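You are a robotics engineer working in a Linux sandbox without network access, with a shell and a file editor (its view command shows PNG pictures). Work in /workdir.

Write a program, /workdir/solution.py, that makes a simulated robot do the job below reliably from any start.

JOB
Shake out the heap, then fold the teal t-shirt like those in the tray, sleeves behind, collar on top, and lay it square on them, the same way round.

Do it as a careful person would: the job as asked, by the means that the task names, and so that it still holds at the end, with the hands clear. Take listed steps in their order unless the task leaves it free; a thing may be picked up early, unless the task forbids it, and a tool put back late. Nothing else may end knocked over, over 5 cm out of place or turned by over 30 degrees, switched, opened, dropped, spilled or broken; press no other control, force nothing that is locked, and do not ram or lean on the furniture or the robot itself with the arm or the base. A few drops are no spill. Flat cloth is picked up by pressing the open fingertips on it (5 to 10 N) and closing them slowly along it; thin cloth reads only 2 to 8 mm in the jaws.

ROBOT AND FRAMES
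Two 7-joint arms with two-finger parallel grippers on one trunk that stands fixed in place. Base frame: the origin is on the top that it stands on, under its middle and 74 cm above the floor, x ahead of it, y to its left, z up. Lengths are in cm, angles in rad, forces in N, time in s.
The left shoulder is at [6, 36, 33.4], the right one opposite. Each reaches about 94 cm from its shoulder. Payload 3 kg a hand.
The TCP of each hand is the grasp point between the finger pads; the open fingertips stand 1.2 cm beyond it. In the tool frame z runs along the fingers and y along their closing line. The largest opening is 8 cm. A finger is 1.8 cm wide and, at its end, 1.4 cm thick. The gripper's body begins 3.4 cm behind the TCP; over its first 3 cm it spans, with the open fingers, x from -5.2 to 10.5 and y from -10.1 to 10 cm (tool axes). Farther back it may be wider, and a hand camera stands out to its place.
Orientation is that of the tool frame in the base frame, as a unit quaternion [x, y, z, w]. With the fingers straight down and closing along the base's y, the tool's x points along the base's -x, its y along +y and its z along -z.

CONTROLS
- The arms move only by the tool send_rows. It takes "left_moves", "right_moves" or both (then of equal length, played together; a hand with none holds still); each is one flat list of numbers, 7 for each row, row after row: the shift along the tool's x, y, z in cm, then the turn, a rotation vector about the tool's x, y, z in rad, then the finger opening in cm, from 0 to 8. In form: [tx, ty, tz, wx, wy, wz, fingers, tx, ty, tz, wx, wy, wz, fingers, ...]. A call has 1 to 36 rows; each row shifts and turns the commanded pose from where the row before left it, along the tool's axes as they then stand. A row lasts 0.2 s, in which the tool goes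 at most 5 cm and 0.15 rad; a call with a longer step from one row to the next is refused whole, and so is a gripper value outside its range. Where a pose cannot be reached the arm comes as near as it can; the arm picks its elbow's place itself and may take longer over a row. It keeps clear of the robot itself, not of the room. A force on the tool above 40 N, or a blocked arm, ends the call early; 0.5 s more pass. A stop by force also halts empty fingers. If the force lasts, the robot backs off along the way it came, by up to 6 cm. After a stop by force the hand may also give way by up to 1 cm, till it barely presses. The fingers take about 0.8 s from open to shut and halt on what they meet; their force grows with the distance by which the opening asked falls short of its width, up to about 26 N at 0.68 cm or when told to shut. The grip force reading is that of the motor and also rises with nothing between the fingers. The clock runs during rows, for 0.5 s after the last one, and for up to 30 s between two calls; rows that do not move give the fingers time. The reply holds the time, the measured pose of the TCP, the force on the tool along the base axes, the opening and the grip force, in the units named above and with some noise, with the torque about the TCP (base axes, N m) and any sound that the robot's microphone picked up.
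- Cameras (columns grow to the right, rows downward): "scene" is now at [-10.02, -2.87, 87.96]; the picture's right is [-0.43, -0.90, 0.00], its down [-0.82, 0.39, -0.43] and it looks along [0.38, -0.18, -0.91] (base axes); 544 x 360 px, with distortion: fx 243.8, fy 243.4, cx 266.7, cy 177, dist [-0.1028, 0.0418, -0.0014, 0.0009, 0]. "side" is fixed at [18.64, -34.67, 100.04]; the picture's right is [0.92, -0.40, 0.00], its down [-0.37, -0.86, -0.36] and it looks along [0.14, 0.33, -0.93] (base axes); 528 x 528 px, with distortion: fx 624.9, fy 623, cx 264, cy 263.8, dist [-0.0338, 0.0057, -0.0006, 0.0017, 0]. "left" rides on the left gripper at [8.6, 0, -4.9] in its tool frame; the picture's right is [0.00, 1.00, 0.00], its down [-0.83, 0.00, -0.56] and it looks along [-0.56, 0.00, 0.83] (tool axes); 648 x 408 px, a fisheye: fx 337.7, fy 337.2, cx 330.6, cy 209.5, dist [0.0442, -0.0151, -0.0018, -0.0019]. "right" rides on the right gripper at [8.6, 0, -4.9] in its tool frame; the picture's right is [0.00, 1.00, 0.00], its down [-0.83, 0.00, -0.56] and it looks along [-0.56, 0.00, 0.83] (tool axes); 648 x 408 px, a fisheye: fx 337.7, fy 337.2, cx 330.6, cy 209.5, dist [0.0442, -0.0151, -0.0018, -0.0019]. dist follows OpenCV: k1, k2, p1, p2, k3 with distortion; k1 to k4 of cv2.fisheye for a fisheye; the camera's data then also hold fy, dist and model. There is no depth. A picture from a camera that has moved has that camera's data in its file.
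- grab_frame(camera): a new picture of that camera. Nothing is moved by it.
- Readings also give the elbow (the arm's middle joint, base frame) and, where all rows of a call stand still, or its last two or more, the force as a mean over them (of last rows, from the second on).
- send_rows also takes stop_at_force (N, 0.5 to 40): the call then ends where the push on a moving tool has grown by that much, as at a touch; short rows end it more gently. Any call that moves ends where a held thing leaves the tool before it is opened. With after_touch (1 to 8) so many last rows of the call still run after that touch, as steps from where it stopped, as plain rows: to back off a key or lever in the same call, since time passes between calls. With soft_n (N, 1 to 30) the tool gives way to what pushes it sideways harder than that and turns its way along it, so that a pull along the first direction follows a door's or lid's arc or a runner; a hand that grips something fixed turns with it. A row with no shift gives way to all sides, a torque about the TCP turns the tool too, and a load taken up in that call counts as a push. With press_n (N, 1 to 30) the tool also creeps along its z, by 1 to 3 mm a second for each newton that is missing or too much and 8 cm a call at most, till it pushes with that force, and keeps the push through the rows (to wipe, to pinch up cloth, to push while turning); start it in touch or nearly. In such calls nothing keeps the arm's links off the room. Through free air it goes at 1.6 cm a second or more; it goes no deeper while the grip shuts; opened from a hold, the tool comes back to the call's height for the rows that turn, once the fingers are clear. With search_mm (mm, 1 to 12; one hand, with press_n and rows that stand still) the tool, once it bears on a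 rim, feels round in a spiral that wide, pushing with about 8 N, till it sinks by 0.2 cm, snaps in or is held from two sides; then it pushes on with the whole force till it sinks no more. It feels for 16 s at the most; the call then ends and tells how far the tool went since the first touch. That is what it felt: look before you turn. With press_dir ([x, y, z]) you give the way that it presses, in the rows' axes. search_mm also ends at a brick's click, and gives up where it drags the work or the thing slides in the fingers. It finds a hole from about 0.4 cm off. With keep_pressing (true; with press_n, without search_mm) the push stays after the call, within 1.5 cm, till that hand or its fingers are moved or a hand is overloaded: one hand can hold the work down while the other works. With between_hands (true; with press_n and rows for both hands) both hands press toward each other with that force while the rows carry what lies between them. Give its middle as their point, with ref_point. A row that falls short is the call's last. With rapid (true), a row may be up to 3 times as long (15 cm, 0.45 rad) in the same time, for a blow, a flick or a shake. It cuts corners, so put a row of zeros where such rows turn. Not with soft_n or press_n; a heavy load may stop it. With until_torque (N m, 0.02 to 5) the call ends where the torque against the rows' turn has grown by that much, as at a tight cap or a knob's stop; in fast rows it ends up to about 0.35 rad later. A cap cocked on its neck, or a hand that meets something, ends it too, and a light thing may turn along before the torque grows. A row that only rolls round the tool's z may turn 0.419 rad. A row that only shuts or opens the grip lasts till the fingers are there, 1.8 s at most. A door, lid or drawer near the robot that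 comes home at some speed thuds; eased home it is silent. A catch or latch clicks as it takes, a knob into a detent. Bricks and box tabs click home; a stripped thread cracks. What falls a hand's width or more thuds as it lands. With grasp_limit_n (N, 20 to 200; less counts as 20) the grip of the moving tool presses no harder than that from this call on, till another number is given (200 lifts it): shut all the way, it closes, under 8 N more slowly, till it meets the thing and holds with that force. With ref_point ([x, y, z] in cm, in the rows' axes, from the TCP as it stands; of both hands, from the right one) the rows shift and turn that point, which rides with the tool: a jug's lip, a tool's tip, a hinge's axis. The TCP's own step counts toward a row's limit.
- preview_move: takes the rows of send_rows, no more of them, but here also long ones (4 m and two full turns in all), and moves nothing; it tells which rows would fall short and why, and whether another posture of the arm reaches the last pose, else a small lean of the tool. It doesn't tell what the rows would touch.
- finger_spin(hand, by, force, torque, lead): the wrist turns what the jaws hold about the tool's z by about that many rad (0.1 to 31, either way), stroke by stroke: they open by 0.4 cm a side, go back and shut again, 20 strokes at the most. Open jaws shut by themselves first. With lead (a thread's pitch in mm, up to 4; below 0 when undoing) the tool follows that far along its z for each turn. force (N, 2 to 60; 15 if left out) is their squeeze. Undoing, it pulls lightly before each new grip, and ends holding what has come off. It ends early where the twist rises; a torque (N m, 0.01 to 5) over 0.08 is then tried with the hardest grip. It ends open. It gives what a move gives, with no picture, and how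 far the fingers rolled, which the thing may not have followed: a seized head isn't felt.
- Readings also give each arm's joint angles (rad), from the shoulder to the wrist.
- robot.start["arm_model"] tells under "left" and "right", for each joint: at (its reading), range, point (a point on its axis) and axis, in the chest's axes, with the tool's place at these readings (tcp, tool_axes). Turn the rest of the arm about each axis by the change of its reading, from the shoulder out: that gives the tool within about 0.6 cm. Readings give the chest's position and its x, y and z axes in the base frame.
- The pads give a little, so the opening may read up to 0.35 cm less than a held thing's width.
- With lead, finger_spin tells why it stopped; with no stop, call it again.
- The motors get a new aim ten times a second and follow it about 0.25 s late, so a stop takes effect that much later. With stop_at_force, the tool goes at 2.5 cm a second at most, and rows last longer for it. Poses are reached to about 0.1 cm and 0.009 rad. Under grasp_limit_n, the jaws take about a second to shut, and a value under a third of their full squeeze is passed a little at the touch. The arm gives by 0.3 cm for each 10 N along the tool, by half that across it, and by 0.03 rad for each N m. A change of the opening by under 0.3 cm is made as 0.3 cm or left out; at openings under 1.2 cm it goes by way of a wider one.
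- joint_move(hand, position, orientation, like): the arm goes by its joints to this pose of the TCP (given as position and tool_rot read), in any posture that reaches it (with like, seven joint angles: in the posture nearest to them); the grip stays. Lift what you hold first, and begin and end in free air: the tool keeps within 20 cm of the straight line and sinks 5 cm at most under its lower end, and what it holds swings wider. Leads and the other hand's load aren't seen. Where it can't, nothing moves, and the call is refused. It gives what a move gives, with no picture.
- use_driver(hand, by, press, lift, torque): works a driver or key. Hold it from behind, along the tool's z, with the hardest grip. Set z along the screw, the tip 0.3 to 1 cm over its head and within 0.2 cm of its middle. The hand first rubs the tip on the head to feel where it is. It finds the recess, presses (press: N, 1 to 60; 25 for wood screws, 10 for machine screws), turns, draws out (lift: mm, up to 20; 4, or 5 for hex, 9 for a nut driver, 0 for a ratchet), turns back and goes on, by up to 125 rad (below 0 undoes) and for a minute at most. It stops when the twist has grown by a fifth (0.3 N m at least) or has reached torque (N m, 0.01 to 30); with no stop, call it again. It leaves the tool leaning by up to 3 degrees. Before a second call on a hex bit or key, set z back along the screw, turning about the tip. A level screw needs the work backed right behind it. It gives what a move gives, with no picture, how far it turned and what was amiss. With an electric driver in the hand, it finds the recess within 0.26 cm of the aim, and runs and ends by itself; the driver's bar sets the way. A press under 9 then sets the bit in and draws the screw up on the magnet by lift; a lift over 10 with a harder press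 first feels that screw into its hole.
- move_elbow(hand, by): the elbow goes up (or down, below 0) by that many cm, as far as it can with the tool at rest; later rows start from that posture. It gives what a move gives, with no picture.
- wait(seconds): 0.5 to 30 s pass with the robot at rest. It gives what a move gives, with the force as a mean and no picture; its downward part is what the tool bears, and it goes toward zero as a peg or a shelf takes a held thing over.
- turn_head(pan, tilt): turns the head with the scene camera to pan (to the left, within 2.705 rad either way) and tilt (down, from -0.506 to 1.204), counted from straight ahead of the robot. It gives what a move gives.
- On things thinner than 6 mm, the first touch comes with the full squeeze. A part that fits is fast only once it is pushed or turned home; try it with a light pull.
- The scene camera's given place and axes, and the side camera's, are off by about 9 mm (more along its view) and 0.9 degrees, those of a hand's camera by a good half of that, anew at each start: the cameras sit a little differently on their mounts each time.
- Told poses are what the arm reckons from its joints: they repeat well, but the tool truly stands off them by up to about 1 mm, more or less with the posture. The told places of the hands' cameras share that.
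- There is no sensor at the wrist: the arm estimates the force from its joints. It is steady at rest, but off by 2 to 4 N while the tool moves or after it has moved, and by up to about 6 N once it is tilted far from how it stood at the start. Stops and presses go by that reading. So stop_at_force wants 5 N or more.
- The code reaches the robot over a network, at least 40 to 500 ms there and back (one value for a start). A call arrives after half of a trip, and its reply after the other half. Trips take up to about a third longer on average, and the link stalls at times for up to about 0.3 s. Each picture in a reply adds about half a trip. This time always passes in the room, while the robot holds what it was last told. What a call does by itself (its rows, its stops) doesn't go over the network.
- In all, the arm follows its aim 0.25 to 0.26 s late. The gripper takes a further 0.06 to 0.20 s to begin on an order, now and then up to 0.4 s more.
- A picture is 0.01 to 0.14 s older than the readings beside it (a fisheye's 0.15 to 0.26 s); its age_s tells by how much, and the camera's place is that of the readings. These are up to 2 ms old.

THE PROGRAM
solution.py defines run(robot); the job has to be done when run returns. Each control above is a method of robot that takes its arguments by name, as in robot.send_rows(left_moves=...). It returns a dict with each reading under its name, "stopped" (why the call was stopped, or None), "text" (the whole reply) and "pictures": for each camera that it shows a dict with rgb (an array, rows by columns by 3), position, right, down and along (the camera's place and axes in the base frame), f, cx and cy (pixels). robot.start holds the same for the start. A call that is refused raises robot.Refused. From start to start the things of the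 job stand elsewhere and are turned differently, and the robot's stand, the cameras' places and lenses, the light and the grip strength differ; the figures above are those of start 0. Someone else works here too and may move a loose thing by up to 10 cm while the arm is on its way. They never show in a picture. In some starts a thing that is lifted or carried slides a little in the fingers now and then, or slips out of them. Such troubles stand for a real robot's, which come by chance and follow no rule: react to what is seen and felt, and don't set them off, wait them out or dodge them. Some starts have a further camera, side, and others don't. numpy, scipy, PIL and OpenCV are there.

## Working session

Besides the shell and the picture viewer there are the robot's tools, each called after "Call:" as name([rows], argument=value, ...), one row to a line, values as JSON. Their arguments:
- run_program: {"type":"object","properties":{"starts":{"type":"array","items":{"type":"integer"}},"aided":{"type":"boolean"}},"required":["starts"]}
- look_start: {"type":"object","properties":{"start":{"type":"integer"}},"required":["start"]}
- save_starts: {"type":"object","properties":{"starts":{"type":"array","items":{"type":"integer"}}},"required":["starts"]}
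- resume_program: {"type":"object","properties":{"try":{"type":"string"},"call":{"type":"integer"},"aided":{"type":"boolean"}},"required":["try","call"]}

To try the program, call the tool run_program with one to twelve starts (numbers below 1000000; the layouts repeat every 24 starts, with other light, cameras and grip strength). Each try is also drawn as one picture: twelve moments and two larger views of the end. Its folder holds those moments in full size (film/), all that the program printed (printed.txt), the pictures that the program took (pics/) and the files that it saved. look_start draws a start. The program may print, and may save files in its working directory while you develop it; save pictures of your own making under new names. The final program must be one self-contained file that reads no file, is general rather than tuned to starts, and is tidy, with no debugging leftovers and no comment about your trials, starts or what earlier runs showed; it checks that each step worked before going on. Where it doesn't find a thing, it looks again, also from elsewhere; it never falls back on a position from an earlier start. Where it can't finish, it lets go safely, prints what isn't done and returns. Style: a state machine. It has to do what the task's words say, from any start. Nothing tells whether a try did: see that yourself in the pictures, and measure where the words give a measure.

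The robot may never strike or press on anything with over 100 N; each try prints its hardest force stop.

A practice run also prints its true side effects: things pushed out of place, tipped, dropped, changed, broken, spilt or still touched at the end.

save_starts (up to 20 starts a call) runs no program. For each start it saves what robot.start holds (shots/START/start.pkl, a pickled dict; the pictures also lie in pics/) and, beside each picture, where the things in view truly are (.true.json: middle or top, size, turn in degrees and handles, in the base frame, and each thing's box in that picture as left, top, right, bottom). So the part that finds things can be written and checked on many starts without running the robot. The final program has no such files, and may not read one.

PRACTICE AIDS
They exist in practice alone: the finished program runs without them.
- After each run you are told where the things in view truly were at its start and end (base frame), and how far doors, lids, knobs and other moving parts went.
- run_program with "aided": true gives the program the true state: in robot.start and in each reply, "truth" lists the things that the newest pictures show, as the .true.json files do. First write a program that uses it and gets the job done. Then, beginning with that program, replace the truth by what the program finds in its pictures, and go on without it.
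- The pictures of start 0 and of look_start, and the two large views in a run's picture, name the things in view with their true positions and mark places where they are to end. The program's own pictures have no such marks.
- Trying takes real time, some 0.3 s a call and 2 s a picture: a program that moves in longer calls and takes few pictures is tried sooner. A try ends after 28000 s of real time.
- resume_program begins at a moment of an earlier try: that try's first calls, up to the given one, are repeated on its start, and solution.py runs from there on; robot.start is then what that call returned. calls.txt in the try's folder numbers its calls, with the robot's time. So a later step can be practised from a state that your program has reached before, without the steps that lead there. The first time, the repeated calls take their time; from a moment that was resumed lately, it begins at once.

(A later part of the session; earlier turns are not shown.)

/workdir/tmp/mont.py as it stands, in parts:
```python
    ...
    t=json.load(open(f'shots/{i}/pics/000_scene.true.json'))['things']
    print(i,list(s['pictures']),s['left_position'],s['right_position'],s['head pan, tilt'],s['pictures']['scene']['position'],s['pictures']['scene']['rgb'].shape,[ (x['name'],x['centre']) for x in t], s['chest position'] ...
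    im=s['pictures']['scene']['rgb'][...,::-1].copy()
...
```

View /workdir/tmp/m0.png

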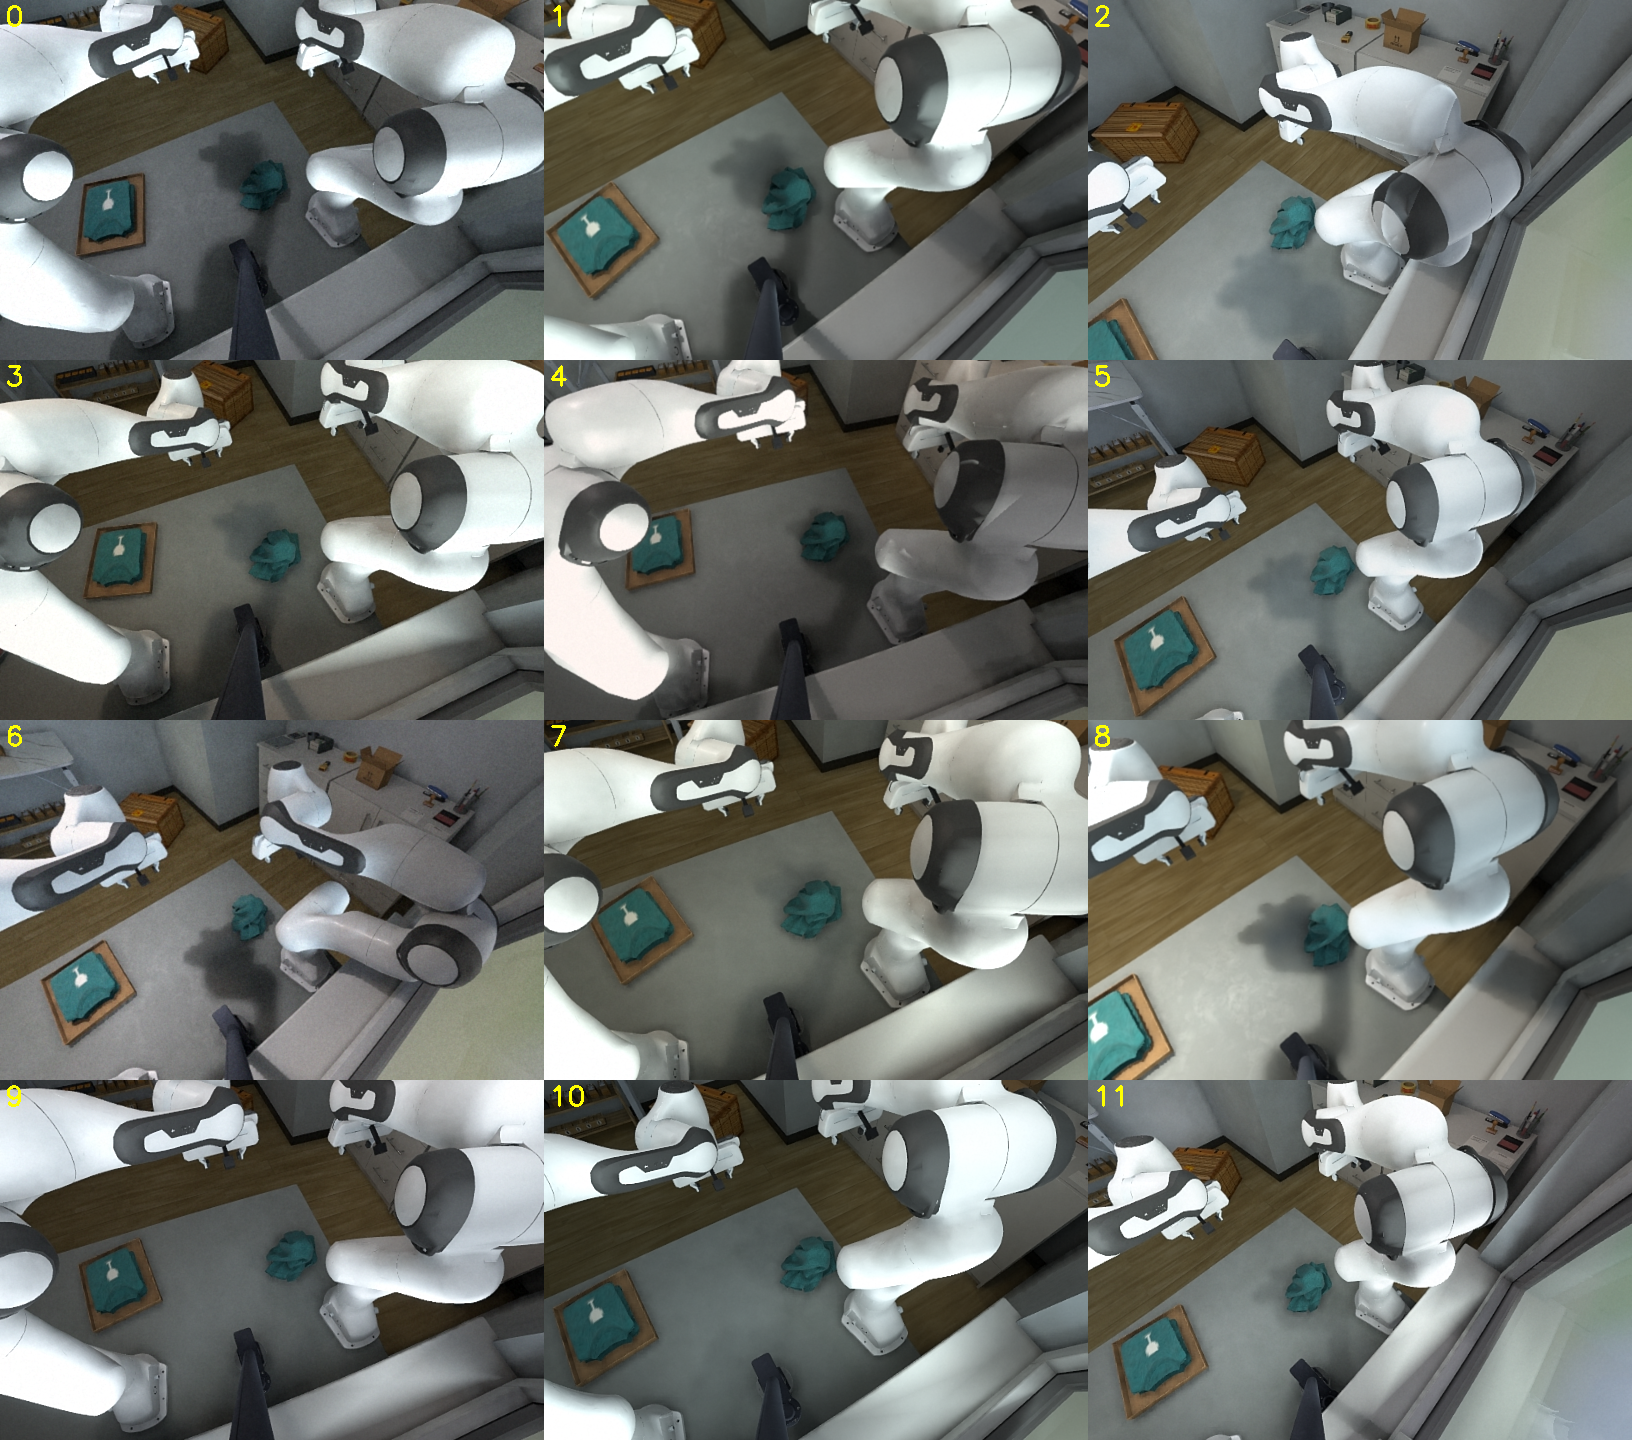

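View /workdir/tmp/m1.png

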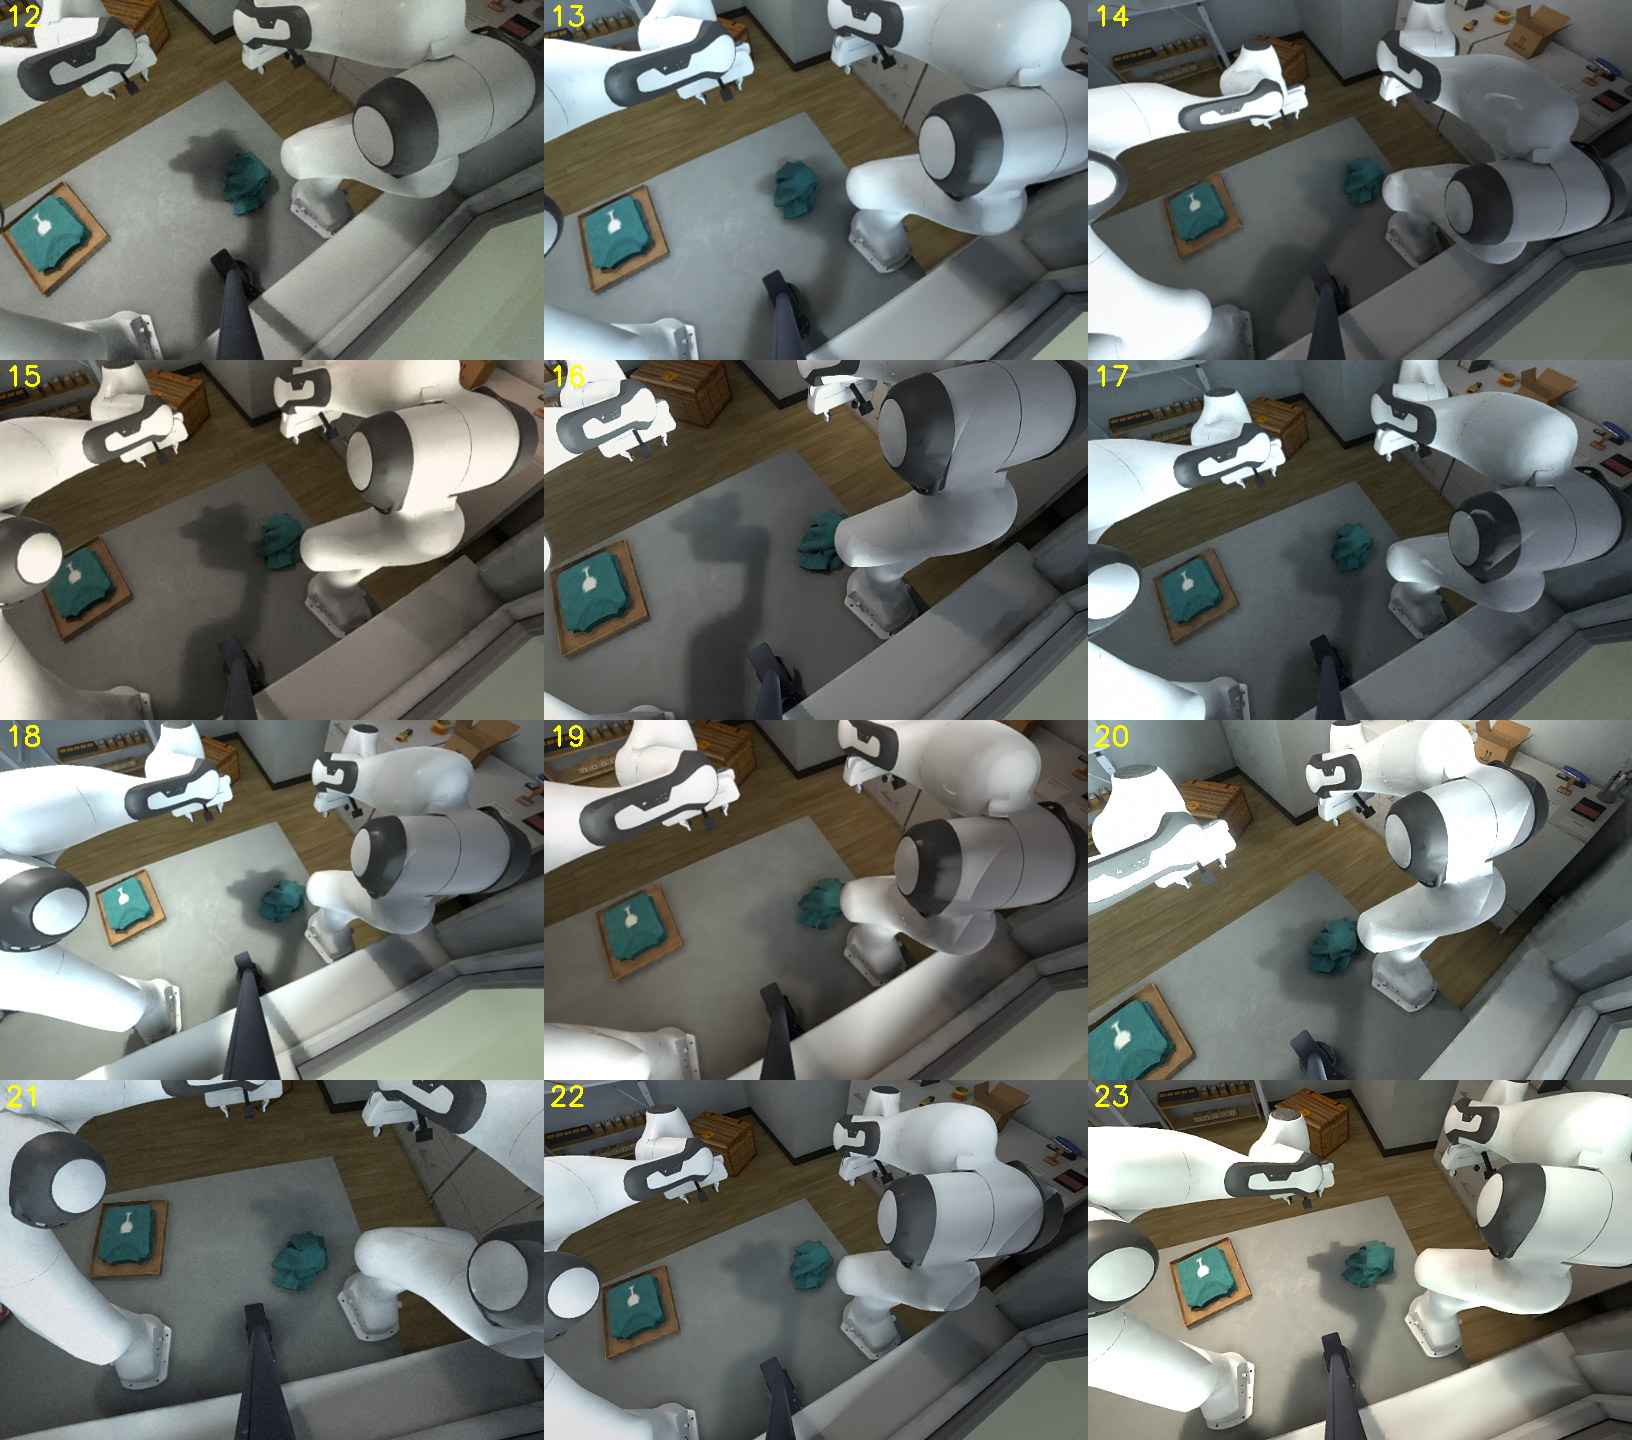

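```bash
cd /workdir; cat > tmp/geo.py <<'E'
import numpy as np, cv2, json, pickle
def project(cam,P):
    P=np.asarray(P,float); d=P-np.asarray(cam['position'])
    x=d@np.asarray(cam['right']); y=d@np.asarray(cam['down']); z=d@np.asarray(cam['along'])
    k=cam['dist']
    if cam['model']=='fisheye':
        r=np.hypot(x,y); t=np.arctan2(r,z); t2=t*t
        td=t*(1+t2*(k[0]+t2*(k[1]+t2*(k[2]+t2*k[3]))))
        s=td/np.maximum(r,1e-9); u=x*s; v=y*s; ok=t<1.35
    else:
        zz=np.maximum(z,1e-3); a=x/zz; b=y/zz; r2=a*a+b*b
        g=1+r2*(k[0]+r2*(k[1]+r2*k[4]))
        u=a*g+2*k[2]*a*b+k[3]*(r2+2*a*a); v=b*g+k[2]*(r2+2*b*b)+2*k[3]*a*b; ok=(z>1e-3)&(r2<4)
    U=np.stack([cam['cx']+cam['f']*u,cam['cy']+cam['fy']*v],-1)
    U[~ok]=-1e4
    return U
def ortho(cam,z=0,x0=-20,x1=70,y0=-60,y1=80,res=6):
    xs=x1-(np.arange(int((x1-x0)*res))+.5)/res; ys=y1-(np.arange(int((y1-y0)*res))+.5)/res
    X,Y=np.meshgrid(xs,ys,indexing='ij')
    U=project(cam,np.stack([X,Y,np.full_like(X,z)],-1)).astype(np.float32)
    return cv2.remap(cam['rgb'],U[...,0],U[...,1],cv2.INTER_CUBIC)
def grid(im,x1=70,y1=80,res=6,step=10):
    im=im.copy()
    for x in range(-100,200,step):
        r=int((x1-x)*res)
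        if 0<=r<im.shape[0]: im[r]=im[r]//2+np.array([100,100,0],np.uint8); cv2.putText(im,str(x),(0,r),0,.4,(255,255,0))
    for y in range(-100,200,step):
        c=int((y1-y)*res)
        if 0<=c<im.shape[1]: im[:,c]=im[:,c]//2+np.array([100,100,0],np.uint8); cv2.putText(im,str(y),(c,10),0,.4,(255,255,0))
    return im
def load(png):
    c=json.load(open(png[:-4]+'.json')); c['rgb']=cv2.imread(png)[...,::-1].copy(); return c
def save(p,im): cv2.imwrite(p,im[...,::-1])
E
cd tmp; python3 -c "
from geo import *
ims=[]
for i in (0,18,21,7):
  s=pickle.load(open(f'../shots/{i}/start.pkl','rb'))
  ims.append(np.hstack([grid(ortho(s['pictures'][c])) for c in ('scene','side')]))
save('o.png',np.vstack(ims[:3]))
for i in range(24):
  t=json.load(open(f'../shots/{i}/pics/000_scene.true.json'))['things'][0]
  c=np.array(t['centre']); n=np.array(t['neck'])-c
  o=np.array(t['own_corners'])-c
  print(i,t['centre'],t['top_z'],t['lies_open'],np.round(np.degrees(np.arctan2(n[1],n[0]))),np.round(np.linalg.norm(o,axis=1),1),np.round(np.linalg.norm(n),1))
for i in range(40):
  s=pickle.load(open(f'../shots/{i}/start.pkl','rb'))
  p=s['pictures']; print(i,p['side']['position'],p['side']['along'],p['side']['f'],p['side']['rgb'].shape,p['scene']['f'],p['left']['f'],p['left']['rgb'].shape)
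"
```

```text
0 [24.9, -18.8, 3.2] 11.1 0.21 157.0 [ 8.5  3.2 11.5  9.9] 9.1
1 [21.2, -19.4, 3.2] 11.1 0.21 165.0 [ 8.5  3.2 11.4 10. ] 9.1
2 [33.4, -32.6, 3.2] 11.1 0.21 142.0 [ 8.5  3.2 11.4 10. ] 9.1
3 [23.1, -18.0, 3.2] 11.1 0.2 157.0 [ 8.5  3.2 11.5  9.9] 9.1
4 [35.5, -21.8, 3.2] 11.1 0.2 167.0 [ 8.5  3.2 11.4 10. ] 9.0
5 [27.4, -26.2, 3.2] 11.1 0.2 156.0 [ 8.5  3.2 11.5  9.9] 9.1
6 [33.2, -32.2, 3.2] 11.1 0.2 178.0 [ 8.5  3.2 11.4 10. ] 9.1
7 [30.0, -22.2, 3.2] 11.1 0.21 148.0 [ 8.5  3.2 11.4  9.9] 9.2
8 [26.6, -29.3, 3.2] 11.1 0.2 168.0 [ 8.5  3.2 11.4 10. ] 9.1
9 [29.6, -26.5, 3.2] 11.1 0.2 155.0 [ 8.4  3.2 11.5  9.9] 9.2
10 [29.0, -28.7, 3.2] 11.1 0.2 147.0 [ 8.5  3.2 11.5 10. ] 9.1
11 [28.3, -22.7, 3.2] 11.1 0.21 147.0 [ 8.5  3.2 11.5 10. ] 9.1
12 [23.7, -21.4, 3.2] 11.1 0.21 176.0 [ 8.6  3.2 11.5  9.9] 9.1
13 [31.6, -21.0, 3.2] 11.1 0.21 -176.0 [ 8.5  3.2 11.5 10. ] 9.1
14 [32.4, -32.2, 3.2] 11.1 0.21 179.0 [ 8.6  3.2 11.4  9.9] 9.1
15 [30.5, -32.7, 3.2] 11.1 0.21 177.0 [ 8.5  3.2 11.4  9.9] 9.1
16 [26.0, -34.4, 3.2] 11.1 0.2 153.0 [ 8.5  3.2 11.5  9.9] 9.1
17 [35.2, -27.6, 3.2] 11.1 0.21 175.0 [ 8.5  3.2 11.5  9.9] 9.1
18 [23.6, -25.2, 3.2] 11.1 0.21 142.0 [ 8.5  3.2 11.4 10. ] 9.1
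19 [25.7, -31.2, 3.2] 11.1 0.21 143.0 [ 8.5  3.2 11.5  9.9] 9.2
20 [24.4, -27.0, 3.2] 11.1 0.2 141.0 [ 8.6  3.2 11.4 10. ] 9.1
21 [20.7, -18.4, 3.2] 11.1 0.21 167.0 [ 8.5  3.2 11.4 10. ] 9.0
22 [34.1, -31.0, 3.2] 11.1 0.2 173.0 [ 8.5  3.2 11.4  9.9] 9.1
23 [30.9, -22.4, 3.2] 11.1 0.21 148.0 [ 8.6  3.2 11.5 10. ] 9.0
0 [ 18.64 -34.67 100.04] [ 0.1425  0.3313 -0.9327] 624.9 (528, 528, 3) 243.8 337.7 (408, 648, 3)
1 [  2.71 -22.86  95.28] [ 0.3757  0.2058 -0.9036] 679.9 (528, 528, 3) 278.3 337.7 (408, 648, 3)
2 [  8.71 -28.37  94.65] [ 0.3469  0.2212 -0.9114] 679.9 (528, 528, 3) 260.6 337.7 (408, 648, 3)
3 [ 17.65 -27.76  96.59] [ 0.1159  0.2451 -0.9625] 677.9 (528, 528, 3) 256.9 337.7 (408, 648, 3)
4 [ 41.41 -20.24  97.96] [-0.2592  0.0417 -0.9649] 679.9 (528, 528, 3) 261.8 337.7 (408, 648, 3)
5 [  5.52 -30.19  95.94] [ 0.2483  0.3204 -0.9142] 679.9 (528, 528, 3) 239.1 337.7 (408, 648, 3)
6 [ 12.4  -21.54  93.53] [ 0.3027  0.0656 -0.9508] 669.8 (528, 528, 3) 226.7 337.7 (408, 648, 3)
7 [ 21.12 -32.93  96.15] [ 0.1176  0.2409 -0.9634] 679.9 (528, 528, 3) 297.7 337.7 (408, 648, 3)
8 [17.02 -0.68 92.98] [ 0.1004 -0.3751 -0.9215] 541.8 (528, 528, 3) 293.2 337.7 (408, 648, 3)
9 [ -2.19 -21.3   90.67] [ 0.4357  0.1467 -0.888 ] 679.9 (528, 528, 3) 257.7 337.7 (408, 648, 3)
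10 [ 35.5  -32.65  99.57] [-0.2257  0.1968 -0.9541] 679.9 (528, 528, 3) 284.8 337.7 (408, 648, 3)
11 [ 11.39 -33.14  95.22] [ 0.2517  0.3105 -0.9166] 679.9 (528, 528, 3) 236.2 337.7 (408, 648, 3)
12 [ 24.19 -24.06  95.05] [ 0.0914  0.1997 -0.9756] 653.4 (528, 528, 3) 273.7 337.7 (408, 648, 3)
13 [ 14.01 -24.36  96.08] [ 0.1915  0.2285 -0.9545] 679.9 (528, 528, 3) 269.4 337.7 (408, 648, 3)
14 [ 38.95 -23.27  94.81] [-0.2404  0.0352 -0.97  ] 679.9 (528, 528, 3) 239.9 337.7 (408, 648, 3)
15 [ 16.63 -26.48  95.7 ] [ 0.2532  0.2349 -0.9385] 678.7 (528, 528, 3) 283.5 337.7 (408, 648, 3)
16 [38.11 -6.85 99.78] [-0.2081 -0.1649 -0.9641] 679.9 (528, 528, 3) 309.3 337.7 (408, 648, 3)
17 [ 18.66 -26.76  96.55] [ 0.1934  0.2608 -0.9458] 679.9 (528, 528, 3) 245.3 337.7 (408, 648, 3)
18 [ 20.78 -27.74  96.98] [ 0.1074  0.221  -0.9693] 679.9 (528, 528, 3) 224.8 337.7 (408, 648, 3)
19 [ 13.39 -26.09  96.41] [ 0.2683  0.1952 -0.9433] 679.9 (528, 528, 3) 271.0 337.7 (408, 648, 3)
20 [ 33.18 -25.05  99.57] [-0.2511  0.1204 -0.9604] 679.9 (528, 528, 3) 278.4 337.7 (408, 648, 3)
21 [ 18.05 -25.82  96.43] [ 0.1457  0.235  -0.961 ] 640.1 (528, 528, 3) 275.2 337.7 (408, 648, 3)
22 [ 18.73 -32.97  98.8 ] [ 0.1743  0.2873 -0.9418] 679.9 (528, 528, 3) 254.4 337.7 (408, 648, 3)
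23 [ 14.42 -26.35  97.75] [ 0.1241  0.2366 -0.9637] 679.9 (528, 528, 3) 251.0 337.7 (408, 648, 3)
24 [  0.48 -15.34  94.09] [ 0.3829  0.0117 -0.9237] 634.7 (528, 528, 3) 243.1 337.7 (408, 648, 3)
25 [ 14.12 -31.85  96.91] [ 0.1375  0.2981 -0.9446] 679.9 (528, 528, 3) 290.0 337.7 (408, 648, 3)
26 [ 60.87 -28.4   90.29] [-0.4774 -0.0445 -0.8776] 679.9 (528, 528, 3) 308.0 337.7 (408, 648, 3)
27 [37.57 -0.59 95.59] [-0.2699 -0.1892 -0.9441] 679.9 (528, 528, 3) 283.5 337.7 (408, 648, 3)
28 [ 21.67 -24.13  97.87] [ 0.1338  0.2238 -0.9654] 679.9 (528, 528, 3) 235.2 337.7 (408, 648, 3)
29 [ 19.53 -23.36 100.07] [ 0.1317  0.2125 -0.9682] 674.5 (528, 528, 3) 235.7 337.7 (408, 648, 3)
30 [ 17.33 -32.64  95.06] [ 0.1496  0.2555 -0.9552] 679.9 (528, 528, 3) 233.7 337.7 (408, 648, 3)
31 [ 20.32 -44.52  97.63] [ 0.1362  0.4047 -0.9043] 679.9 (528, 528, 3) 224.9 337.7 (408, 648, 3)
32 [ 15.78 -35.91  95.51] [ 0.1217  0.2831 -0.9513] 679.6 (528, 528, 3) 301.5 337.7 (408, 648, 3)
33 [  3.59 -25.65  96.87] [ 0.3747  0.2807 -0.8836] 654.2 (528, 528, 3) 260.7 337.7 (408, 648, 3)
34 [ 16.05 -31.28  99.5 ] [ 0.1369  0.2492 -0.9587] 679.9 (528, 528, 3) 303.2 337.7 (408, 648, 3)
35 [ 24.09 -38.58  95.5 ] [ 0.0943  0.3173 -0.9436] 664.5 (528, 528, 3) 295.0 337.7 (408, 648, 3)
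36 [ 18.11 -18.04  98.35] [ 0.1708  0.181  -0.9685] 679.9 (528, 528, 3) 279.1 337.7 (408, 648, 3)
37 [ 24.31 -39.46 100.85] [ 0.0756  0.3236 -0.9432] 574.9 (528, 528, 3) 295.1 337.7 (408, 648, 3)
38 [ 21.09 -33.42  97.62] [ 0.1341  0.2515 -0.9585] 679.9 (528, 528, 3) 250.4 337.7 (408, 648, 3)
39 [16.07 -7.26 94.11] [ 0.0789 -0.2093 -0.9747] 679.9 (528, 528, 3) 307.6 337.7 (408, 648, 3)
```

View /workdir/tmp/o.png

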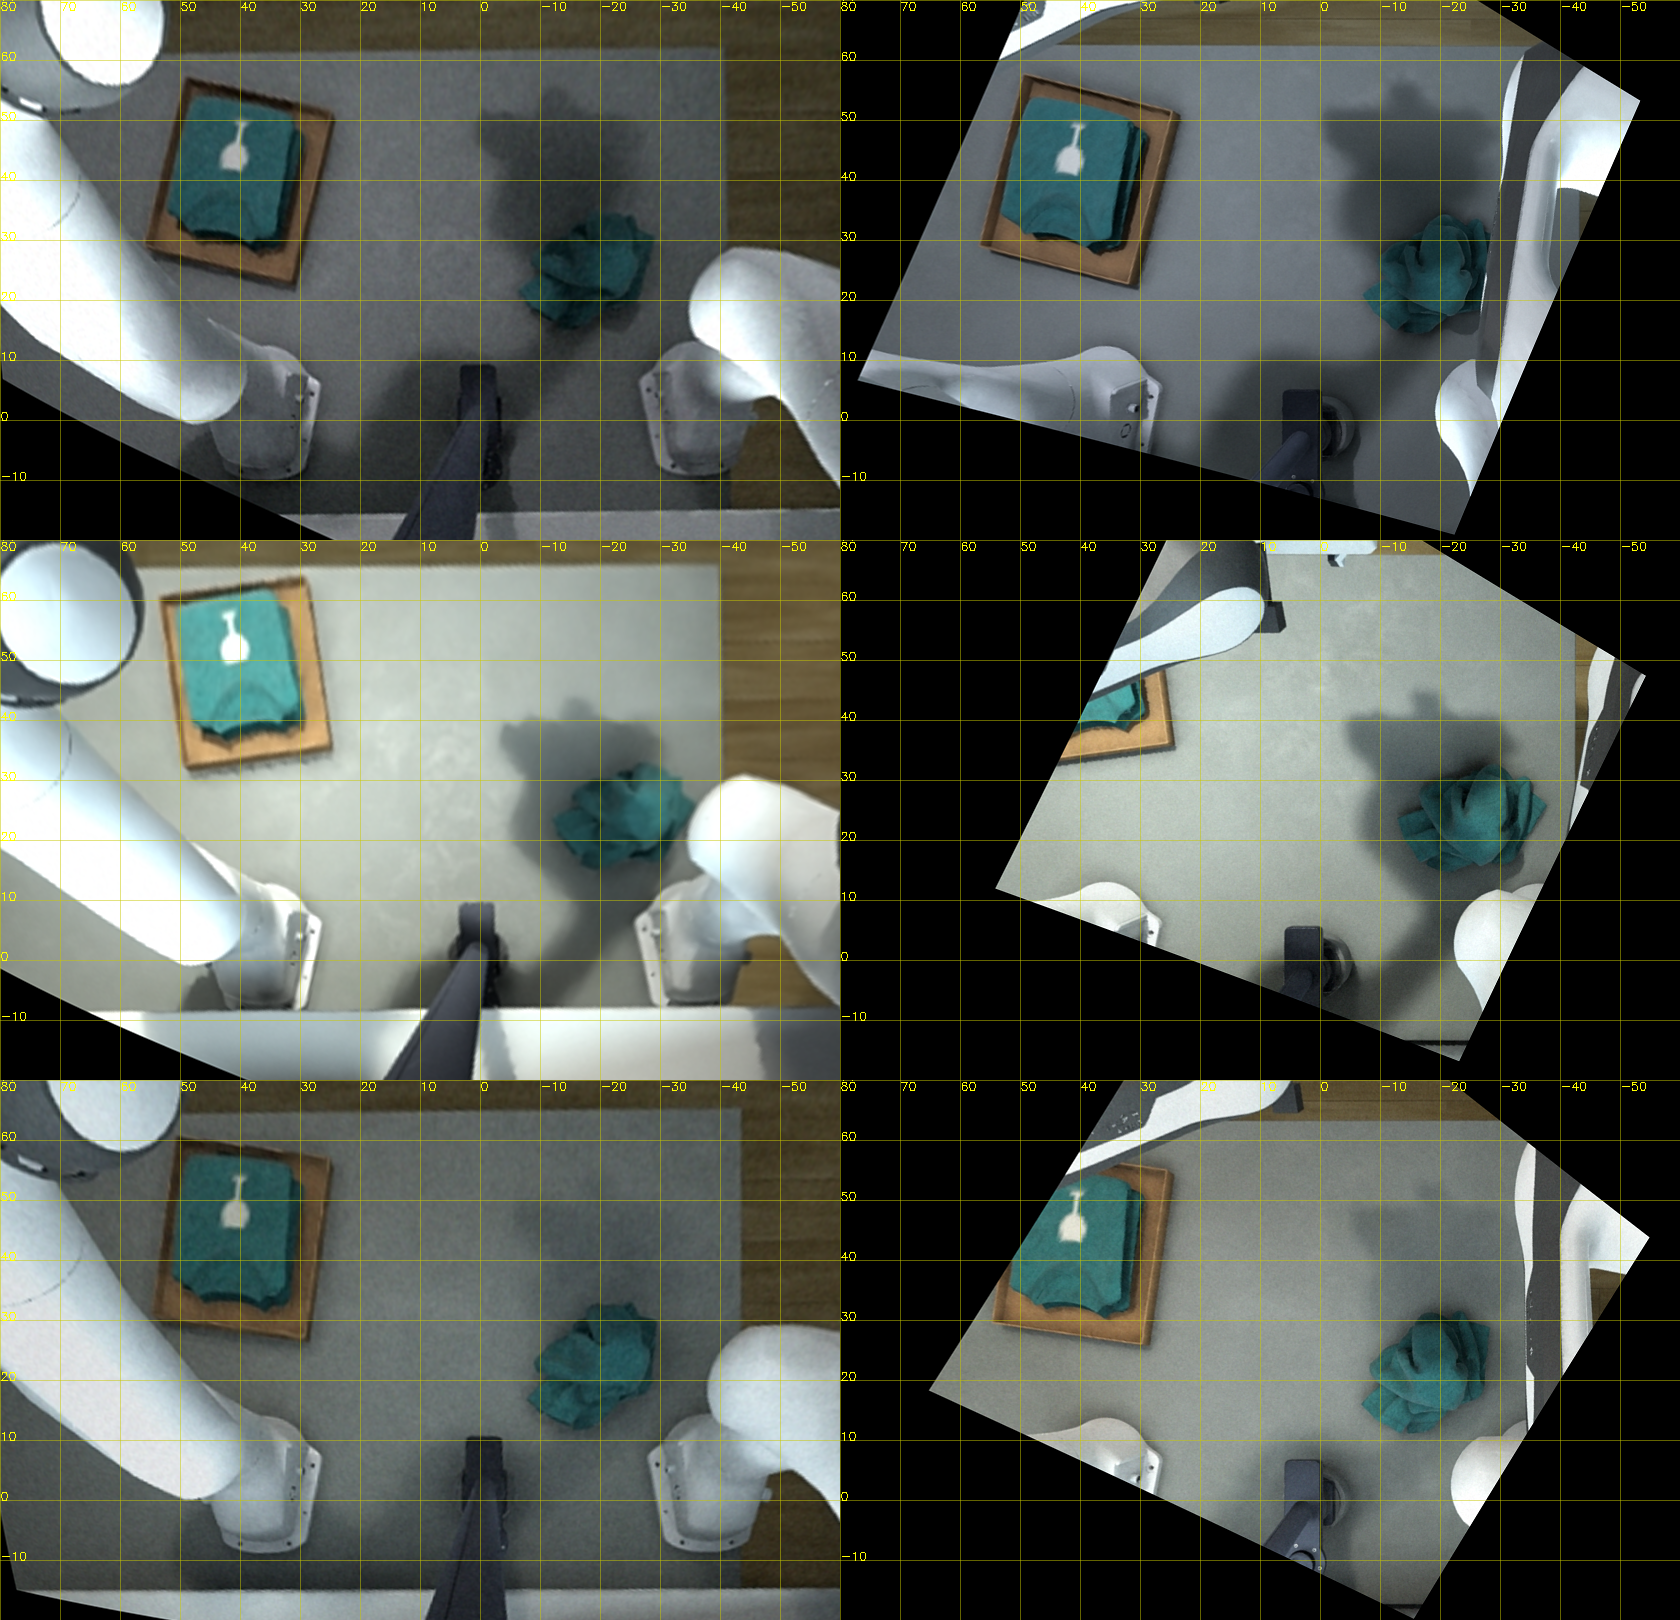

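Call:
run_program(starts=[0], aided=true)

```text
start 0: the program ran to its end; ended at 29 s after 17 calls; force stops 0; side effects: pressed on window with the arm or base; picture: runs/003_start0/film.png
truly, at the start (base frame, cm): teal t-shirt middle [24.9, -18.8, 3.2], its own corners (two of the hem, then the upper outer ends) [[32.8, -19.4, 0.1], [25.5, -19.2, 0.1], [21.3, -8.3, 0.1], [29.2, -27.2, 0.1]], the middle of its top edge [16.9, -15.4, 0.5], 21% lying open
truly, at the end (base frame, cm): teal t-shirt middle [24.9, -18.8, 3.2], its own corners (two of the hem, then the upper outer ends) [[32.8, -19.4, 0.1], [25.5, -19.2, 0.1], [21.3, -8.3, 0.1], [29.2, -27.2, 0.1]], the middle of its top edge [16.9, -15.4, 0.5], 21% lying open; folded teal t-shirt middle [40.9, 39.8, 3.5], turned 77.0 degrees; folded teal t-shirt middle [39.9, 39.9, 1.4], turned 75.0 degrees; t-shirt tray middle [40.3, 39.4, 1.2], turned 76.0 degrees
[0.0, -1.0, -1.5] gap=7.99 q=[-0.321, -1.499, 1.431, 3.007, 1.424, 1.52, -0.18]
[shut] t=15.9 real=22
   l: p=[45.29, 40.05, 20.81] F=[-1.7, 0.6, -0.1] gap=7.99 q=[0.187, 0.061, -0.271, 2.302, -0.03, 1.339, -0.073]
   r: p=[26.62, -19.13, 15.26] F=[0.1, -1.0, -1.4] gap=0.0 q=[-0.321, -1.499, 1.433, 3.007, 1.424, 1.52, -0.18]
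[up] t=19.0 real=25
   l: p=[45.29, 40.05, 20.81] F=[-1.3, 0.6, -0.2] gap=7.99 q=[0.187, 0.059, -0.271, 2.302, -0.03, 1.339, -0.073]
   r: p=[40.04, -10.05, 54.99] F=[1.2, -1.9, 0.3] gap=0.0 q=[-0.841, -0.871, 0.862, 1.848, 0.653, 1.88, 0.04]
[{'name': 'teal t-shirt', 'centre': [24.9, -18.8, 3.2], 'corners': [[34.2, -25.2, 0.4], [21.8, -6.4, 0.8], [15.7, -13.0, 0.2], [30.5, -29.6, 0.3]], 'top_z': 11.1, 'own_corners': [[32.8, -19.4, 0.1], [25.5, -19.2, 0.1], [21.3, -8.3, 0.1], [29.2, -27.2, 0.1]], 'lies_open': 0.21, 'neck': [16.9, -15.4, 0.5]}, {'name': 'folded teal t-shirt', 'centre': [40.9, 39.8, 3.5], 'size': [18.9, 22.9, 2.1], 'yaw': 77.0, 'tilt': 0, 'foot_top_z': [2.5, 4.6]}, {'name': 'folded teal t-shirt', 'centre': [39.9, 39.9, 1.4], 'size': [18.9, 22.9, 2.1], 'yaw': 75.0, 'tilt': 0, 'foot_top_z': [0.2, 2.6]}, {'name': 't-shirt tray', 'centre': [40.3, 39.4, 1.2], 'size': [25.0, 29.0, 2.4], 'yaw': 76.0, 'tilt': 0, 'foot_top_z': [0.0, 2.4]}]
[side look] t=24.9 real=33
   l: p=[39.91, 25.16, 35.03] F=[1.4, -0.9, -3.1] gap=7.99 q=[0.644, -0.757, -0.721, 2.768, 0.661, 1.028, -1.871]
   r: p=[40.01, -10.07, 55.06] F=[1.5, -0.3, 0.1] gap=0.0 q=[-0.84, -0.869, 0.859, 1.848, 0.654, 1.881, 0.04]
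[{'name': 'teal t-shirt', 'centre': [24.9, -18.8, 3.2], 'corners': [[34.2, -25.2, 0.4], [21.8, -6.4, 0.8], [15.7, -13.0, 0.2], [30.5, -29.6, 0.3]], 'top_z': 11.1, 'own_corners': [[32.8, -19.4, 0.1], [25.5, -19.2, 0.1], [21.3, -8.3, 0.1], [29.2, -27.2, 0.1]], 'lies_open': 0.21, 'neck': [16.9, -15.4, 0.5]}, {'name': 'folded teal t-shirt', 'centre': [40.9, 39.8, 3.5], 'size': [18.9, 22.9, 2.1], 'yaw': 77.0, 'tilt': 0, 'foot_top_z': [2.5, 4.6]}, {'name': 'folded teal t-shirt', 'centre': [39.9, 39.9, 1.4], 'size': [18.9, 22.9, 2.1], 'yaw': 75.0, 'tilt': 0, 'foot_top_z': [0.2, 2.6]}, {'name': 't-shirt tray', 'centre': [40.3, 39.4, 1.2], 'size': [25.0, 29.0, 2.4], 'yaw': 76.0, 'tilt': 0, 'foot_top_z': [0.0, 2.4]}]
[end] t=24.9 real=39
   l: p=[39.91, 25.16, 35.03] F=[1.4, -0.9, -3.1] gap=7.99 q=[0.644, -0.757, -0.721, 2.768, 0.661, 1.028, -1.871]
   r: p=[40.01, -10.07, 55.06] F=[1.5, -0.3, 0.1] gap=0.0 q=[-0.84, -0.869, 0.859, 1.848, 0.654, 1.881, 0.04]
```

```bash
cd /workdir; ls -R runs/003_start0; cat runs/003_start0/printed.txt | cut -c1-400; cat runs/003_start0/calls.txt | cut -c1-300
```

```text
runs/003_start0:
calls.txt
film
film.png
pics
printed.txt
solution.py

runs/003_start0/film:
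00_0s.png
01_6s.png
02_6s.png
03_7s.png
04_14s.png
05_14s.png
06_19s.png
07_19s.png
08_19s.png
09_25s.png
10_25s.png
11_29s.png

runs/003_start0/pics:
000_left.json
000_left.png
000_right.json
000_right.png
000_scene.json
000_scene.png
000_side.json
000_side.png
002_left.json
002_left.png
003_right.json
003_right.png
006_scene.json
006_scene.png
008_left.json
008_left.png
009_right.json
009_right.png
015_scene.json
015_scene.png
016_side.json
016_side.png
019_left.json
019_left.png
021_left.json
021_left.png
[{'name': 'teal t-shirt', 'centre': [24.9, -18.8, 3.2], 'corners': [[34.2, -25.2, 0.4], [21.8, -6.4, 0.8], [15.7, -13.0, 0.2], [30.5, -29.6, 0.3]], 'top_z': 11.1, 'own_corners': [[32.8, -19.4, 0.1], [25.5, -19.2, 0.1], [21.3, -8.3, 0.1], [29.2, -27.2, 0.1]], 'lies_open': 0.21, 'neck': [16.9, -15.4, 0.5]}]
clock: 3.7
left_position: [50.14, 41.94, 31.99]
left_tool_rot: [0.0, 1.0, 0.0, 0.0]
left_contact_force: [0.3, 0.6, -0.3]
left_torque: [-0.04, -0.04, 0.16]
left_finger_gap: 7.99
left_finger_force: 0.0
left_joint angles: [0.164, -0.305, -0.284, 2.421, -0.099, 1.018, -0.056]
left_elbow: [4.5, 38.6, 65.9]
right_position: [33.96, -19.06, 31.97]
right_tool_rot: [0.0, 1.0, 0.0, -0.001]
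right_contact_force: [2.7, -1.6, -0.5]
right_torque: [0.2, 0.24, 0.02]
right_finger_gap: 7.99
right_finger_force: 0.0
right_joint angles: [0.028, -0.782, 0.48, 2.73, 0.363, 1.161, 0.23]
right_elbow: [-11.2, -32.69, 61.0]
left joints allow a turn about the tool's z of: [4.363, -2.269]
right joints allow a turn about the tool's z of: [2.269, -5.061]
chest position: [0.01, 0.0, 33.41]
chest axes: [[1.0, 0.0, 0.0], [0.0, 1.0, 0.0], [0.0, 0.0, 1.0]]
head pan, tilt: [-0.447, 1.131]
dict_keys(['stopped', 'text', 'clock', 'left_position', 'left_tool_rot', 'left_contact_force', 'left_torque', 'left_finger_gap', 'left_finger_force', 'left_joint angles', 'left_elbow', 'right_position', 'right_tool_rot', 'right_contact_force', 'right_torque', 'right_finger_gap', 'right_finger_force', 'right_joint angles', 'right_elbow', "left joints allow a turn about the tool's z of", "right join
[look] t=3.7 real=3
   l: p=[50.14, 41.94, 31.99] F=[0.3, 0.6, -0.3] gap=7.99 q=[0.164, -0.305, -0.284, 2.421, -0.099, 1.018, -0.056]
   r: p=[33.96, -19.06, 31.97] F=[2.7, -1.6, -0.5] gap=7.99 q=[0.028, -0.782, 0.48, 2.73, 0.363, 1.161, 0.23]
stopped: stopped in row 5 (right hand): the arm was blocked; the commanded pose is now the measured one
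stopped: stopped in row 1 (right hand): the arm was blocked; the commanded pose is now the measured one
[down] t=13.8 real=20
   l: p=[45.29, 40.05, 20.81] F=[-1.7, 0.5, -0.2] gap=7.99 q=[0.187, 0.059, -0.271, 2.302, -0.03, 1.339, -0.073]
   r: p=[26.6, -19.1, 15.27] F=[0.0, -1.0, -1.5] gap=7.99 q=[-0.321, -1.499, 1.431, 3.007, 1.424, 1.52, -0.18]
[shut] t=15.9 real=22
   l: p=[45.29, 40.05, 20.81] F=[-1.7, 0.6, -0.1] gap=7.99 q=[0.187, 0.061, -0.271, 2.302, -0.03, 1.339, -0.073]
   r: p=[26.62, -19.13, 15.26] F=[0.1, -1.0, -1.4] gap=0.0 q=[-0.321, -1.499, 1.433, 3.007, 1.424, 1.52, -0.18]
[up] t=19.0 real=25
   l: p=[45.29, 40.05, 20.81] F=[-1.3, 0.6, -0.2] gap=7.99 q=[0.187, 0.059, -0.271, 2.302, -0.03, 1.339, -0.073]
   r: p=[40.04, -10.05, 54.99] F=[1.2, -1.9, 0.3] gap=0.0 q=[-0.841, -0.871, 0.862, 1.848, 0.653, 1.88, 0.04]
[{'name': 'teal t-shirt', 'centre': [24.9, -18.8, 3.2], 'corners': [[34.2, -25.2, 0.4], [21.8, -6.4, 0.8], [15.7, -13.0, 0.2], [30.5, -29.6, 0.3]], 'top_z': 11.1, 'own_corners': [[32.8, -19.4, 0.1], [25.5, -19.2, 0.1], [21.3, -8.3, 0.1], [29.2, -27.2, 0.1]], 'lies_open': 0.21, 'neck': [16.9, -15.4, 0.5]}, {'name': 'folded teal t-shirt', 'centre': [40.9, 39.8, 3.5], 'size': [18.9, 22.9, 2.1], 'yaw'
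[side look] t=24.9 real=33
   l: p=[39.91, 25.16, 35.03] F=[1.4, -0.9, -3.1] gap=7.99 q=[0.644, -0.757, -0.721, 2.768, 0.661, 1.028, -1.871]
   r: p=[40.01, -10.07, 55.06] F=[1.5, -0.3, 0.1] gap=0.0 q=[-0.84, -0.869, 0.859, 1.848, 0.654, 1.881, 0.04]
[{'name': 'teal t-shirt', 'centre': [24.9, -18.8, 3.2], 'corners': [[34.2, -25.2, 0.4], [21.8, -6.4, 0.8], [15.7, -13.0, 0.2], [30.5, -29.6, 0.3]], 'top_z': 11.1, 'own_corners': [[32.8, -19.4, 0.1], [25.5, -19.2, 0.1], [21.3, -8.3, 0.1], [29.2, -27.2, 0.1]], 'lies_open': 0.21, 'neck': [16.9, -15.4, 0.5]}, {'name': 'folded teal t-shirt', 'centre': [40.9, 39.8, 3.5], 'size': [18.9, 22.9, 2.1], 'yaw'
[end] t=24.9 real=39
   l: p=[39.91, 25.16, 35.03] F=[1.4, -0.9, -3.1] gap=7.99 q=[0.644, -0.757, -0.721, 2.768, 0.661, 1.028, -1.871]
   r: p=[40.01, -10.07, 55.06] F=[1.5, -0.3, 0.1] gap=0.0 q=[-0.84, -0.869, 0.859, 1.848, 0.654, 1.881, 0.04]
1 3.7 s send_rows
2 4.0 s grab_frame
3 4.6 s grab_frame
4 6.5 s turn_head
5 6.8 s grab_frame
6 10.8 s send_rows
7 11.2 s grab_frame
8 11.8 s grab_frame
9 13.8 s send_rows
10 15.9 s send_rows
11 19.0 s send_rows
12 19.3 s grab_frame
13 19.9 s grab_frame
14 24.9 s send_rows
15 25.3 s grab_frame
16 28.4 s wait
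17 28.7 s grab_frame
```

View /workdir/runs/003_start0/film.png

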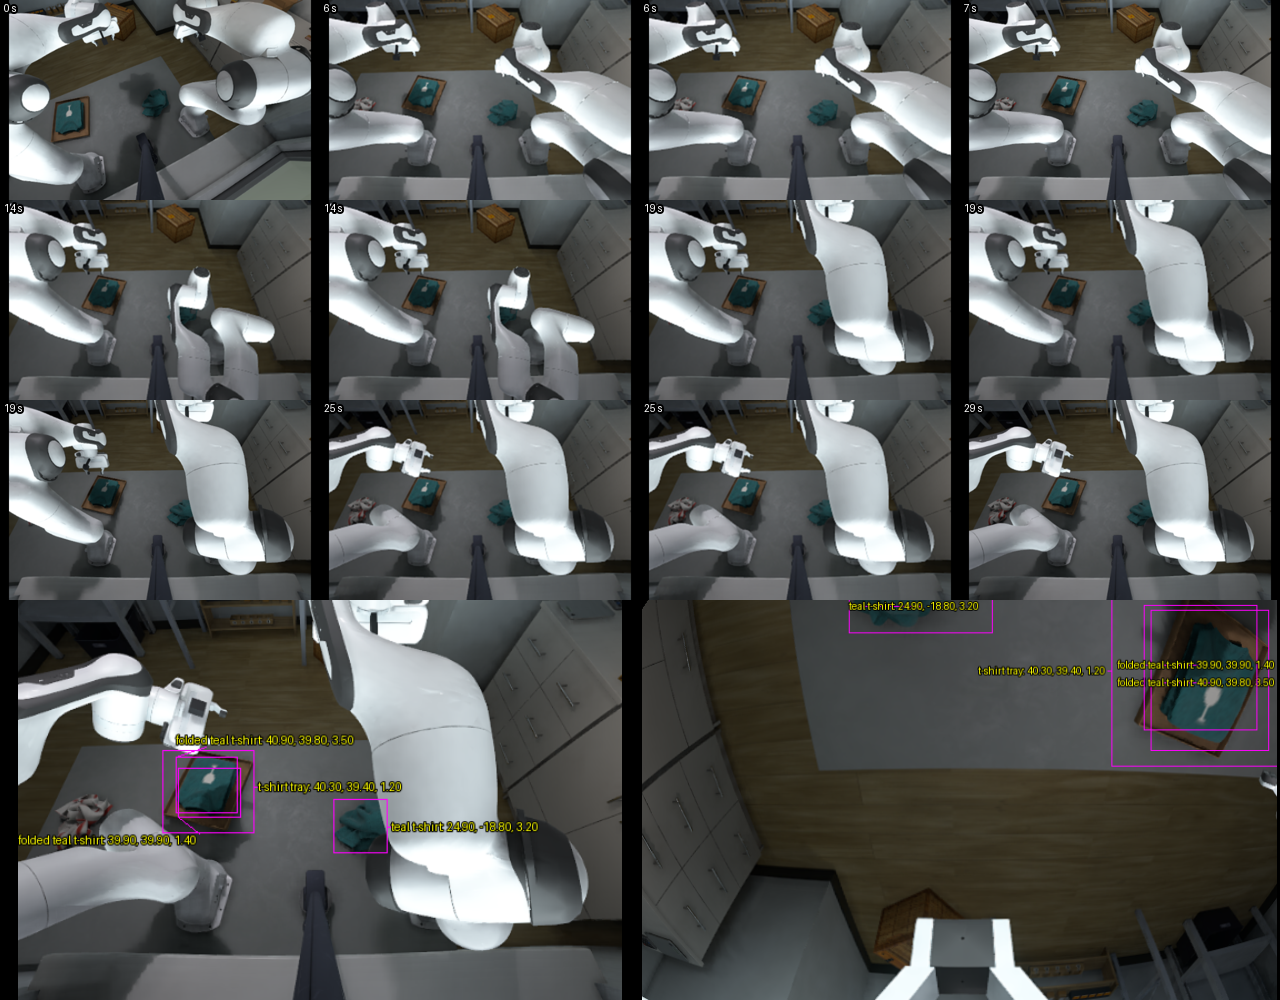

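```bash
cd /workdir/tmp; python3 -c "
from geo import *
d='../runs/003_start0/pics/'
a=[load(d+n+'.png')['rgb'] for n in ('002_left','003_right','008_left','009_right')]
im=np.vstack([np.hstack(a[:2]),np.hstack(a[2:])])
save('o.png',np.clip(255*(im/255.)**0.7,0,255).astype(np.uint8))
"
```

```text
(no output)
```

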